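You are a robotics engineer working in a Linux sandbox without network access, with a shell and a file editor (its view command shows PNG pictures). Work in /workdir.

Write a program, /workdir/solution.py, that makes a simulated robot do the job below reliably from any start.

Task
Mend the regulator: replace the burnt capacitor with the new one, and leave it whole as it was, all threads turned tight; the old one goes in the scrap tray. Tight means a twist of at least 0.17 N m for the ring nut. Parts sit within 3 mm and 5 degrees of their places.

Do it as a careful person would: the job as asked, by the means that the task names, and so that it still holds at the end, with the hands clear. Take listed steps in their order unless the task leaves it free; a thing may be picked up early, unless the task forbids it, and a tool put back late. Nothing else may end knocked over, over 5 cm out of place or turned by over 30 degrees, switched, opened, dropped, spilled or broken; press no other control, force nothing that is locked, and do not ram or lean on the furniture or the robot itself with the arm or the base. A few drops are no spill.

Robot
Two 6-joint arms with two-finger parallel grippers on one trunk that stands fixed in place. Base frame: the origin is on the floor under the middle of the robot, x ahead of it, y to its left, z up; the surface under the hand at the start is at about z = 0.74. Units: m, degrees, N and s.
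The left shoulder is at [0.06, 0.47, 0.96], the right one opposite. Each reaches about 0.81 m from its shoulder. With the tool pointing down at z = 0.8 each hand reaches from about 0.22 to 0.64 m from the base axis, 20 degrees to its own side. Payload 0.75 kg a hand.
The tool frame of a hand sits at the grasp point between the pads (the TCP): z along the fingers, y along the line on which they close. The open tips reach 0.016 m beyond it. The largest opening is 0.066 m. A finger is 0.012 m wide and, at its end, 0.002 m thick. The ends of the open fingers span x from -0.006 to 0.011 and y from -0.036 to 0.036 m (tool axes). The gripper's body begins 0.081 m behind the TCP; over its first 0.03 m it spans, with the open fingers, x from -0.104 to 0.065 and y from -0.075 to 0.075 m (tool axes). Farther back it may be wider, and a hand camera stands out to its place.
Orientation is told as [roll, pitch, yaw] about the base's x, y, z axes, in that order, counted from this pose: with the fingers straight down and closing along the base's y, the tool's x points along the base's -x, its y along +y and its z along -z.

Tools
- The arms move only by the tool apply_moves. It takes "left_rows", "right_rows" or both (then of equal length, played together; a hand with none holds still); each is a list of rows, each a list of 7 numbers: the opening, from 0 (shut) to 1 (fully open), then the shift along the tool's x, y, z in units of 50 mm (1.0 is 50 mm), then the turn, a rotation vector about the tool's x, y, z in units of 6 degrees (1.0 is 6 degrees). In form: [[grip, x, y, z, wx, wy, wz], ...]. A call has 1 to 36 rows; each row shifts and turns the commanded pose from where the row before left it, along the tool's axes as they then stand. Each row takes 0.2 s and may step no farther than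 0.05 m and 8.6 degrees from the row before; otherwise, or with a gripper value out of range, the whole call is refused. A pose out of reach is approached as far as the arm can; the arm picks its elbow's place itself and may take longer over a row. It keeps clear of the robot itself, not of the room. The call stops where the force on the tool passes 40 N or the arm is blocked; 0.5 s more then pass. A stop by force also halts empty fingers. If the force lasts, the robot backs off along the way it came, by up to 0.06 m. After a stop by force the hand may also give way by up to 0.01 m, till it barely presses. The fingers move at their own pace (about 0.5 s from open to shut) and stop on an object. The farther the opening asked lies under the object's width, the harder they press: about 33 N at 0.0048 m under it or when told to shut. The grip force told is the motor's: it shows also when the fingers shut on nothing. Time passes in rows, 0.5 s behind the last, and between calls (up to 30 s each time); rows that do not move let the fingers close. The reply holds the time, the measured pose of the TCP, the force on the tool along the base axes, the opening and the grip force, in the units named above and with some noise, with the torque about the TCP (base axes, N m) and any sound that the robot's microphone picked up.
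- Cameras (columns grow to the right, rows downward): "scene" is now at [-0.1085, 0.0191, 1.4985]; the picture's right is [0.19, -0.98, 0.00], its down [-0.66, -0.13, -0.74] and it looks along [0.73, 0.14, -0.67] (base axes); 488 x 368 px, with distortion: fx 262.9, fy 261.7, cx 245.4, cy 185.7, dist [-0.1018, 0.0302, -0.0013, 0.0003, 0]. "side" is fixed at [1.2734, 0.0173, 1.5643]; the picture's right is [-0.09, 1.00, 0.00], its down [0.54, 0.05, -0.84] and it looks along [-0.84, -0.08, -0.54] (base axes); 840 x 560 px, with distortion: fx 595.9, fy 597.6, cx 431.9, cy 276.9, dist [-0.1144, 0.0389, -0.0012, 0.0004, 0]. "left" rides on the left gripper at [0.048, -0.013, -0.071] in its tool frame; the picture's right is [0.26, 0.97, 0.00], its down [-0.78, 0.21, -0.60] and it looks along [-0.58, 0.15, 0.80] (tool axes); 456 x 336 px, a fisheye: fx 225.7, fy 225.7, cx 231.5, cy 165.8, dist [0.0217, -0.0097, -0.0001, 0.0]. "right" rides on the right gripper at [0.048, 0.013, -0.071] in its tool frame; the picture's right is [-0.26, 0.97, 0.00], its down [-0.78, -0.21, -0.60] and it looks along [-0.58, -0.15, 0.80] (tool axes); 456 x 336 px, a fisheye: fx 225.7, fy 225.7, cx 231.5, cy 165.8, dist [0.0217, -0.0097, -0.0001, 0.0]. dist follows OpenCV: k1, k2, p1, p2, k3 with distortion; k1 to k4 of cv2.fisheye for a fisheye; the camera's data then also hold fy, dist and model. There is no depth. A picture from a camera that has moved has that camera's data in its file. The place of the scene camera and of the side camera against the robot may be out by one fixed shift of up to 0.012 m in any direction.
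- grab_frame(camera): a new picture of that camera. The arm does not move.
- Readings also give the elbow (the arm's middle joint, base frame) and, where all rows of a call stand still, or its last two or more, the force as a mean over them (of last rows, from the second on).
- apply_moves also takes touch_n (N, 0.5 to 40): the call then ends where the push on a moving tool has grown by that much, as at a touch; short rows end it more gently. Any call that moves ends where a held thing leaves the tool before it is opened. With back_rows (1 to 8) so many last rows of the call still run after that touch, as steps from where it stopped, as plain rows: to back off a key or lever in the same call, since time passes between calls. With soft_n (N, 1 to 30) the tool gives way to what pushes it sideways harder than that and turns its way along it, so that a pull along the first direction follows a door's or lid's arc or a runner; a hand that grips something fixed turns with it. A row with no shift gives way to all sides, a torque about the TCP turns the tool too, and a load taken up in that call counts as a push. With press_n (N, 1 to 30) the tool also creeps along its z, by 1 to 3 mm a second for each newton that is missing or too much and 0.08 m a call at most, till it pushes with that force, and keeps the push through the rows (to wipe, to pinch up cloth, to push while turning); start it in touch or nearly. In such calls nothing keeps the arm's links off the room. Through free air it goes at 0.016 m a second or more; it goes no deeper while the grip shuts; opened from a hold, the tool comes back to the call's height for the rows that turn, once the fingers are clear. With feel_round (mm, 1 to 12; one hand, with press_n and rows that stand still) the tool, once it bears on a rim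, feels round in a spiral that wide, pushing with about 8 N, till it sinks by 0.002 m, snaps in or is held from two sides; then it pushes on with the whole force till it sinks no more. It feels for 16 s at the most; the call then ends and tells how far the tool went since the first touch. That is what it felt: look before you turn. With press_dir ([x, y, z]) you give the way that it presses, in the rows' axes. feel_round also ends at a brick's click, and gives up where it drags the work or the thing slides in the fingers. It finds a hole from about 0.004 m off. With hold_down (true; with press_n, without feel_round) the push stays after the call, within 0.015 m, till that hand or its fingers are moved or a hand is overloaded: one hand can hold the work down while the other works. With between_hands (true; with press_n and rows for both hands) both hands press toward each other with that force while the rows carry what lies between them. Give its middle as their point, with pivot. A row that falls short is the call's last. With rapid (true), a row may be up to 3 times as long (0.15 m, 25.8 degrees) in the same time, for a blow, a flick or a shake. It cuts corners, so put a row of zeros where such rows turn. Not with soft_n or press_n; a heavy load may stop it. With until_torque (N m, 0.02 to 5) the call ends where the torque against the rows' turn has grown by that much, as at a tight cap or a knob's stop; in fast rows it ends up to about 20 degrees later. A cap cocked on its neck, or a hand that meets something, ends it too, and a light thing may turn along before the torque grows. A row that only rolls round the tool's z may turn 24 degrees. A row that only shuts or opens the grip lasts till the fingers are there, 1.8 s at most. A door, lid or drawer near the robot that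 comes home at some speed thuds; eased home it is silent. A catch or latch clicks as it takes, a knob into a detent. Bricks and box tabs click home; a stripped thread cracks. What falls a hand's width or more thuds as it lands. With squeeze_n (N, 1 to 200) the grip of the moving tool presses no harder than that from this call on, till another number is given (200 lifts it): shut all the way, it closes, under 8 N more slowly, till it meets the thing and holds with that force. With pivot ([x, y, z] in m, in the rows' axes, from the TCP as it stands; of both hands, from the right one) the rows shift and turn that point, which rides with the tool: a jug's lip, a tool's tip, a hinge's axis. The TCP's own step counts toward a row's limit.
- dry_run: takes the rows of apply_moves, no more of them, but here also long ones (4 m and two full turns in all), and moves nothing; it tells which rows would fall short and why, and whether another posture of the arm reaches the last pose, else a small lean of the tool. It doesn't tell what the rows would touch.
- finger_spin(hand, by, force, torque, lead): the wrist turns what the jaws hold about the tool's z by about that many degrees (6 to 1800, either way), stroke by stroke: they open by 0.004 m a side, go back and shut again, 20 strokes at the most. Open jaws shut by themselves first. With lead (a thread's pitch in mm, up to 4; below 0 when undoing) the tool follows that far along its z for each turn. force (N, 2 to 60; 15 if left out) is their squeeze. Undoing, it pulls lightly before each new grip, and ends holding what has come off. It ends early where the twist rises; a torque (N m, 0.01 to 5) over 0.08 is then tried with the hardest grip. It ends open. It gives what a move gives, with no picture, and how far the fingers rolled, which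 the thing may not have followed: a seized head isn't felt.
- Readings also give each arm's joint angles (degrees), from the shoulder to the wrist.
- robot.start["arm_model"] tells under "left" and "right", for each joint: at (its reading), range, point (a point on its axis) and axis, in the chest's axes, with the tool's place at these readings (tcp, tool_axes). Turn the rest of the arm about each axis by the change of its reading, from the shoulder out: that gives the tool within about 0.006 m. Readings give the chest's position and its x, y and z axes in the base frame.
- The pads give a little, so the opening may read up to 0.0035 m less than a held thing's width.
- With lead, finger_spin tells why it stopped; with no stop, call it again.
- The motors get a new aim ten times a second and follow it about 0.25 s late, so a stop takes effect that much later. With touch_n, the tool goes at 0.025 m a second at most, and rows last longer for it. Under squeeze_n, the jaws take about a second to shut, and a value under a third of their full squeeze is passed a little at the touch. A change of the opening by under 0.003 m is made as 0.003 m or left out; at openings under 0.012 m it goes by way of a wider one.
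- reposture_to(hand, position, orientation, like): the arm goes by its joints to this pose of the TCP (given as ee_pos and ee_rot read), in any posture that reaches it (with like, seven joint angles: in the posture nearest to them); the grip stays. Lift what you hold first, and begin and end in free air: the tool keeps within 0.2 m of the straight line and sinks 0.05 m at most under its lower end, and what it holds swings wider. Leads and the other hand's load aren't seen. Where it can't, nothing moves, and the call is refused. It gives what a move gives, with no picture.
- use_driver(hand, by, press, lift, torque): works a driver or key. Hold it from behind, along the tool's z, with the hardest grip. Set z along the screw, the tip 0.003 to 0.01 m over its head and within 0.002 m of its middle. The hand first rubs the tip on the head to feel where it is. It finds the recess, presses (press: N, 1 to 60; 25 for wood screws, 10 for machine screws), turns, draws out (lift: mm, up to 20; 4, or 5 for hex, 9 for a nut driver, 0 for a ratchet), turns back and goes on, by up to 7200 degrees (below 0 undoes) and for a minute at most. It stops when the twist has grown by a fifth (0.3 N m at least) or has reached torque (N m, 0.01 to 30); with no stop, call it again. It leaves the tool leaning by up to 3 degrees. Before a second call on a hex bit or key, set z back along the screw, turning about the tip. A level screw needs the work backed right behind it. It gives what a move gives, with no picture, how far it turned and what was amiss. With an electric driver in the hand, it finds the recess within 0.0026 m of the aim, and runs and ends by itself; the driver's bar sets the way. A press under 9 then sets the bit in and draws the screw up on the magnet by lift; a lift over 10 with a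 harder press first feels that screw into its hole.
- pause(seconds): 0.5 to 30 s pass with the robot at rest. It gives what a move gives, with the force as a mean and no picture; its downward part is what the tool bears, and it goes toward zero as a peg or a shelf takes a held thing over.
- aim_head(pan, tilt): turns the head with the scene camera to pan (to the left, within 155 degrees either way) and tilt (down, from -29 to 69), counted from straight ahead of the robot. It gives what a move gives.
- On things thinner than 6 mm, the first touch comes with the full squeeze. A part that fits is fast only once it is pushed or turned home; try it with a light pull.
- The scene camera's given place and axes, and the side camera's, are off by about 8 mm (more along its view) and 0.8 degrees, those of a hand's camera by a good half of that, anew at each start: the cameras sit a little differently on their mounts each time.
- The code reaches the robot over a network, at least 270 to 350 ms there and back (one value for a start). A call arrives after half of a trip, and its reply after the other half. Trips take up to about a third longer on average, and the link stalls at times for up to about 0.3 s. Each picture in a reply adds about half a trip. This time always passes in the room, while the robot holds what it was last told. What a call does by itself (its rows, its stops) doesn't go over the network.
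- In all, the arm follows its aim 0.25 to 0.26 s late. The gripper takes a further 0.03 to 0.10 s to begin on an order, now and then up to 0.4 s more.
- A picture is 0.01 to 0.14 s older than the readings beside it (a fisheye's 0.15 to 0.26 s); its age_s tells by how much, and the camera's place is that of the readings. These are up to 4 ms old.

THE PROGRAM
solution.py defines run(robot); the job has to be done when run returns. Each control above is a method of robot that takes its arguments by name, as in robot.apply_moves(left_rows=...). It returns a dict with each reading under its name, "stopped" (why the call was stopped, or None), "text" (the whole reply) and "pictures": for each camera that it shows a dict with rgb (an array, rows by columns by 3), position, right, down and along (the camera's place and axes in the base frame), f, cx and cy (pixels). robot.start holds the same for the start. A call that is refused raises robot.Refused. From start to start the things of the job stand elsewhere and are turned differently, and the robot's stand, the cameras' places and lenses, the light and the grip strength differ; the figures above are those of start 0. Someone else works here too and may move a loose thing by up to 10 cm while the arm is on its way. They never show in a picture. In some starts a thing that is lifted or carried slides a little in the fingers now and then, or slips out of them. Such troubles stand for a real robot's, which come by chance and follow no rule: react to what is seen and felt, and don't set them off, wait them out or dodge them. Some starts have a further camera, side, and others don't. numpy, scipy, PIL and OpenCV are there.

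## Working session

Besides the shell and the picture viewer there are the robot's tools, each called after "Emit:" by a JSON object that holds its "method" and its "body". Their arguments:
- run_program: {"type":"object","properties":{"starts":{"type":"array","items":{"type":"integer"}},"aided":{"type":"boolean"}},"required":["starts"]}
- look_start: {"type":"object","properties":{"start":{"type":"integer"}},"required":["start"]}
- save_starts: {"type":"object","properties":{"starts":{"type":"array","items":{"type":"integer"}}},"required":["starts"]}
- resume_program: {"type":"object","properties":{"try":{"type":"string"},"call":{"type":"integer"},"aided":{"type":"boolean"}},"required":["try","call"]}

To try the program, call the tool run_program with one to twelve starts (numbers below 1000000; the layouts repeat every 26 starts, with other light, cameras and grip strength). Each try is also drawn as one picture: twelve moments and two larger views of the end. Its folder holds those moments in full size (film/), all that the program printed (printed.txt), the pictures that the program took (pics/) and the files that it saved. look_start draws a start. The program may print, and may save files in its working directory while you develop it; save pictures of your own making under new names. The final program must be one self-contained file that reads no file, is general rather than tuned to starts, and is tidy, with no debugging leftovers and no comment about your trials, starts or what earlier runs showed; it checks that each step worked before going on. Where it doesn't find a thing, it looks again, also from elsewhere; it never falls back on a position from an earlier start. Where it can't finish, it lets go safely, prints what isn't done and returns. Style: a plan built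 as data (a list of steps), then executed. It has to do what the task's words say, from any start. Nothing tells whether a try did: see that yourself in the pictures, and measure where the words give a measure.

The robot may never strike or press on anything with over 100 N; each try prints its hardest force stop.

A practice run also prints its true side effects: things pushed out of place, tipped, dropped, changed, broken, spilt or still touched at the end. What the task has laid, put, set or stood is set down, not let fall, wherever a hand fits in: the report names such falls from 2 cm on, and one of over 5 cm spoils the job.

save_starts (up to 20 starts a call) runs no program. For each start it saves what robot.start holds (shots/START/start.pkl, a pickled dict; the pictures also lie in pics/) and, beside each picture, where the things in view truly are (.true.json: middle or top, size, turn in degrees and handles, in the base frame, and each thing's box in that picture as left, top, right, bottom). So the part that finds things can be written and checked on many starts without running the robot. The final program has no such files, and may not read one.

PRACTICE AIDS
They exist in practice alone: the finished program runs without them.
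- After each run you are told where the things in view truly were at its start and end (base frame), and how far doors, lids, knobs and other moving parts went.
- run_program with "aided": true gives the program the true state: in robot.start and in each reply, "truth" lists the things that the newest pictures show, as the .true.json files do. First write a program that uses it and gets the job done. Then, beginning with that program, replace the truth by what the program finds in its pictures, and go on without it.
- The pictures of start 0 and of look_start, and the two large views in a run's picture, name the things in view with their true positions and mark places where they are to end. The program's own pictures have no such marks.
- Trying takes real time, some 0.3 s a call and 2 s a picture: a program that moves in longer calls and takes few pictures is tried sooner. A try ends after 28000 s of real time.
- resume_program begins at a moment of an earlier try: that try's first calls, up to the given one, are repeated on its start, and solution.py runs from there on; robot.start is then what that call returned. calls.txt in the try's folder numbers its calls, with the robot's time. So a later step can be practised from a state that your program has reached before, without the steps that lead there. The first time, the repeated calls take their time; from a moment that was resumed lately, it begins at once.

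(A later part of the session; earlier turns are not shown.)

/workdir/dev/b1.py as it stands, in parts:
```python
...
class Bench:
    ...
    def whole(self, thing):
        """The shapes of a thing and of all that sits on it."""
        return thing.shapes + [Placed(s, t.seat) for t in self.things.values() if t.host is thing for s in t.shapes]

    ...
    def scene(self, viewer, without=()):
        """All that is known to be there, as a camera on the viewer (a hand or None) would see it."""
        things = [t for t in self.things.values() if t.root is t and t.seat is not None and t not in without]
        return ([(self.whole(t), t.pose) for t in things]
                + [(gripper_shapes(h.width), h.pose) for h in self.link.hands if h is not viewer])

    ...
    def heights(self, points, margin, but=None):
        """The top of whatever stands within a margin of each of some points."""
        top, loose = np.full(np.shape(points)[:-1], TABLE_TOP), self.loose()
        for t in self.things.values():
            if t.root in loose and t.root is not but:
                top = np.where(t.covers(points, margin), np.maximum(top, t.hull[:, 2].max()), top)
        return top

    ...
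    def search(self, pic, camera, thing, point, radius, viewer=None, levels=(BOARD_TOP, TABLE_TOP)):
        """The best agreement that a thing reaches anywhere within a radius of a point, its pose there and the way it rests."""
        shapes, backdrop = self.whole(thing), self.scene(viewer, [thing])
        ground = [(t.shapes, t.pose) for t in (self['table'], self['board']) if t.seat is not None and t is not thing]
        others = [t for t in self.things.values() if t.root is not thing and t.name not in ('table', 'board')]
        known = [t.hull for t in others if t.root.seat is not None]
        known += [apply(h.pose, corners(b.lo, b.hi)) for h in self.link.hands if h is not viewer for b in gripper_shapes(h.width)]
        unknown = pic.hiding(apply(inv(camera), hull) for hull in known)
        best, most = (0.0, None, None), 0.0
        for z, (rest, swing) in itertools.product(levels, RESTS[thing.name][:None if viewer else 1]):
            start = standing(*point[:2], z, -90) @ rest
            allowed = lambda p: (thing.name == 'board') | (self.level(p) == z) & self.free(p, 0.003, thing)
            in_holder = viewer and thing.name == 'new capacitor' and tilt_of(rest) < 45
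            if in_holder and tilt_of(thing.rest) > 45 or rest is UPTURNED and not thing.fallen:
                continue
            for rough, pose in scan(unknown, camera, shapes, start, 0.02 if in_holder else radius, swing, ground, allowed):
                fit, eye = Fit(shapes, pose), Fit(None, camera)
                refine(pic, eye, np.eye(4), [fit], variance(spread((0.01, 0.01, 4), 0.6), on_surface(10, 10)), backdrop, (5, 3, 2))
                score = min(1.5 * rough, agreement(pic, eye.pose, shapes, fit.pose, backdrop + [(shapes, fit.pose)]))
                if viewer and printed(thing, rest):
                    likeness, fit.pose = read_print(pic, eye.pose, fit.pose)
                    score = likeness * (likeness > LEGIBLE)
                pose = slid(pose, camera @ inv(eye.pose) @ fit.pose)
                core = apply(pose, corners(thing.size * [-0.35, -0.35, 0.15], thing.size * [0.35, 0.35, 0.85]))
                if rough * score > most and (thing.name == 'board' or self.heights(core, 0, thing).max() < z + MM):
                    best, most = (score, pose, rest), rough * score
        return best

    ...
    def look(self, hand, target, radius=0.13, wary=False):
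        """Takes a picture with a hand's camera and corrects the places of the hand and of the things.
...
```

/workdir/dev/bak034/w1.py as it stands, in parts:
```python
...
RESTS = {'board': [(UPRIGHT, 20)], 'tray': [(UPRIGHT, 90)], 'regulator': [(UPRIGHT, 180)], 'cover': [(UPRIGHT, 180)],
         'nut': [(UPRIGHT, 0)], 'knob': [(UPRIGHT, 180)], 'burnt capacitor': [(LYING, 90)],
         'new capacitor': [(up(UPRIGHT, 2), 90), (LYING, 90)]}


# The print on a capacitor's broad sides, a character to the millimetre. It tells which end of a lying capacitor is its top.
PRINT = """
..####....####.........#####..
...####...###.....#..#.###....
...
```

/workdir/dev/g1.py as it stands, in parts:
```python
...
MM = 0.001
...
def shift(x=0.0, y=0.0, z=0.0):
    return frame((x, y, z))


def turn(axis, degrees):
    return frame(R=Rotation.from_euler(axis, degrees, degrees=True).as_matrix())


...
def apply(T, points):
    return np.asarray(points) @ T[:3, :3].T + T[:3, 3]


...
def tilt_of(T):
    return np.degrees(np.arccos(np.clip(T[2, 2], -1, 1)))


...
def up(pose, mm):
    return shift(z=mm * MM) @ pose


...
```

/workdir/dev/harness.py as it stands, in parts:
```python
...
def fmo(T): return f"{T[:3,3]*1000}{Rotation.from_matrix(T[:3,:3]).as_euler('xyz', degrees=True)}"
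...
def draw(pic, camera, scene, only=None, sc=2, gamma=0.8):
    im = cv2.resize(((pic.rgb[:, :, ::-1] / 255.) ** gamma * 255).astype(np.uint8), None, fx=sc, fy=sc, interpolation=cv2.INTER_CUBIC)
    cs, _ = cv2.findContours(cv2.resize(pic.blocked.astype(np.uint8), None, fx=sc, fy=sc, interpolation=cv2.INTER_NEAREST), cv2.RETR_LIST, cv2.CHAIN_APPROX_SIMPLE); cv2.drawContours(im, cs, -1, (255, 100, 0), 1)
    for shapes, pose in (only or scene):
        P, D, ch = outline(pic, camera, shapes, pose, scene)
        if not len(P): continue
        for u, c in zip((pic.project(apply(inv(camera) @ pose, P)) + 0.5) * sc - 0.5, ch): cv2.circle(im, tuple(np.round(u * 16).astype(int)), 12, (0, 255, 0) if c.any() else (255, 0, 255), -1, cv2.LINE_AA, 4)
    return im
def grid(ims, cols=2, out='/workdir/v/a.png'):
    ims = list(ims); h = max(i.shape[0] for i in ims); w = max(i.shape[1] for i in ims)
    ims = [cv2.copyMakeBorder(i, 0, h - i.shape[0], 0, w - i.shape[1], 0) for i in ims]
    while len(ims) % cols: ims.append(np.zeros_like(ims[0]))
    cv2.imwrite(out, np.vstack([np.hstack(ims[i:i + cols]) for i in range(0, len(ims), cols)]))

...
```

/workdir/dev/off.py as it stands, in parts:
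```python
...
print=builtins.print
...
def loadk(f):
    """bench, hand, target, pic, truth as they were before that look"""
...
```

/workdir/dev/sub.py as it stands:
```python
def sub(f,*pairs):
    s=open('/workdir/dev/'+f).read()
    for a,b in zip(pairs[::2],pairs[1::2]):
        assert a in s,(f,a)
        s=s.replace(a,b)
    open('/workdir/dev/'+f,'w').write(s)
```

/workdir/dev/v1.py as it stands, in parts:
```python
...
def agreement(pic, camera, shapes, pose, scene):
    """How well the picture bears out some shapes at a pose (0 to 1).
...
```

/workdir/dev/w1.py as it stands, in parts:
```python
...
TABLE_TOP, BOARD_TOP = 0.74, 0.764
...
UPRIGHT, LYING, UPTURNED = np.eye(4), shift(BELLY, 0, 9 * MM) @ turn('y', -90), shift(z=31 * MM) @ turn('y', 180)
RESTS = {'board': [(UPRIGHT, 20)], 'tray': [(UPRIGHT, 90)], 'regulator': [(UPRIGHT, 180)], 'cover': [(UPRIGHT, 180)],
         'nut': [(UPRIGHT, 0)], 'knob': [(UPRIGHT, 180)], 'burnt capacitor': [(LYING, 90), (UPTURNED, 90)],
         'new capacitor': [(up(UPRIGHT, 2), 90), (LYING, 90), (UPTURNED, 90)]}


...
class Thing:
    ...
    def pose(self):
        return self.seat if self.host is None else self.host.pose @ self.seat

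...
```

View /workdir/v/a.png

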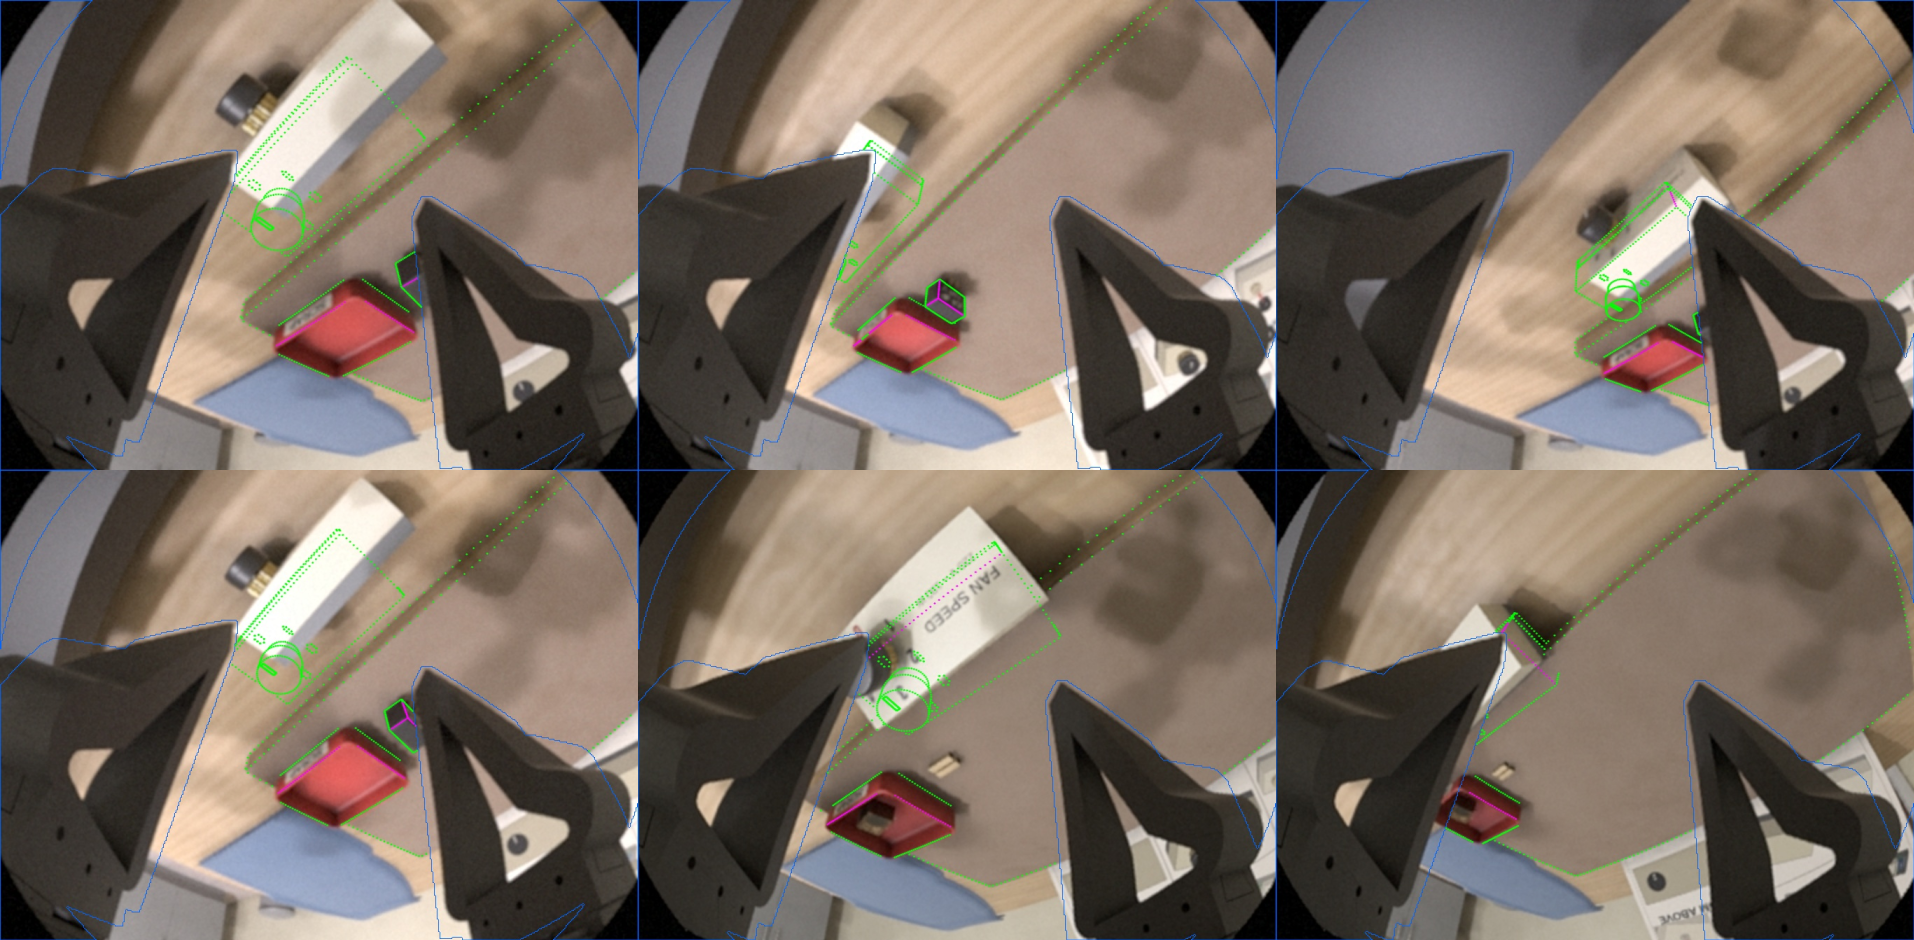

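```bash
cd /workdir/dev; mkdir -p bak057; cp g1.py v1.py f1.py m1.py w1.py b1.py j1.py bak057/
cat > /tmp/e.py <<'EOF'
from sub import sub
sub('w1.py',
"""         'nut': [(UPRIGHT, 0)], 'knob': [(UPRIGHT, 180)], 'burnt capacitor': [(LYING, 90), (UPTURNED, 90)],
         'new capacitor': [(up(UPRIGHT, 2), 90), (LYING, 90), (UPTURNED, 90)]}
""","""         'nut': [(UPRIGHT, 0)], 'knob': [(UPRIGHT, 180)], 'burnt capacitor': [(LYING, 90)],
         'new capacitor': [(up(UPRIGHT, 2), 90), (LYING, 90)]}
# Further ways in which a thing may land. The regulator may lean on the board's edge or lie on either of its long sides.
FALLS = {'burnt capacitor': [(UPTURNED, 90)], 'new capacitor': [(UPTURNED, 90)],
         'regulator': [(turn('x', roll) @ shift(0, np.sign(roll) * 29 * MM), 15 if 0 < roll < 90 else 50)
                       for roll in (26, 30, 35, 40, 45, 90, -90)]}
""")
sub('b1.py',
"""        for z, (rest, swing) in itertools.product(levels, RESTS[thing.name][:None if viewer else 1]):
""","""        rests = RESTS[thing.name] + FALLS.get(thing.name, []) * thing.fallen
        for z, (rest, swing) in itertools.product(levels, rests if viewer else rests[:1]):
""",
"""            if in_holder and tilt_of(thing.rest) > 45 or rest is UPTURNED and not thing.fallen:
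""","""            if in_holder and tilt_of(thing.rest) > 45 or z == BOARD_TOP and 0 < tilt_of(rest) < 60:
""",
"self.heights(core, 0, thing).max() < z + MM):","(self.heights(core, 0, thing) < core[:, 2]).all()):")
EOF
PYTHONPATH=. python3 /tmp/e.py
cat > t60.py <<'EOF'
exec(open('/workdir/dev/off.py').read())
import glob
ims=[]
for f in sorted(glob.glob('../runs/057_start89/k_0[12]*.pkl'))[1:5]+sorted(glob.glob('../runs/041_start47/k_49*.pkl'))+sorted(glob.glob('../runs/034_start5/k_02[01].pkl')):
    b,hand,t,pic,tp=loadk(f); t.fallen=True
    t0=time.process_time()
    r=b.look(hand,t,0.2); 
    sc=agreement(pic,hand.pose@hand.mount,b.whole(t),t.pose,b.scene(hand))
    print(f[8:],r,round(sc,2),apply(t.pose,[0,0,.031])*1e3,fmo(t.pose),round(time.process_time()-t0))
    ims.append(cv2.resize(draw(pic,hand.pose@hand.mount,b.scene(hand)),None,fx=.7,fy=.7,interpolation=cv2.INTER_AREA))
grid(ims,3)
EOF
python3 t60.py
```

```text
057_start89/k_018.pkl True 0.61 [284.   15.5 769. ] [314.9  16.7 769. ][ 90.   -0.  -87.7] 58
057_start89/k_020.pkl True 0.6 [284.1  15.1 769. ] [315.1  16.3 769. ][ 90.   -0.  -87.7] 30
057_start89/k_022.pkl True 0.58 [283.8  15.2 769. ] [314.7  16.2 769. ][ 90.   -0.  -88.1] 30
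057_start89/k_024.pkl True 0.61 [283.9  14.2 769. ] [314.9  15.4 769. ][ 90.   -0.  -87.8] 42
041_start47/k_493.pkl True 0.78 [327.1   9.8 780.6] [340.7   9.6 752.7][ 26.   -0.  -90.7] 61
041_start47/k_495.pkl False 0.08 [349.4   5.2 771. ] [349.4   5.2 740. ][  0.    0.  -94.1] 26
041_start47/k_497.pkl True 0.69 [326.6   9.9 781.3] [342.1   9.8 754.5][ 30.   -0.  -90.1] 29
041_start47/k_499.pkl True 0.72 [327.    9.2 780.6] [340.6   9.  752.7][ 26.   -0.  -90.6] 46
```

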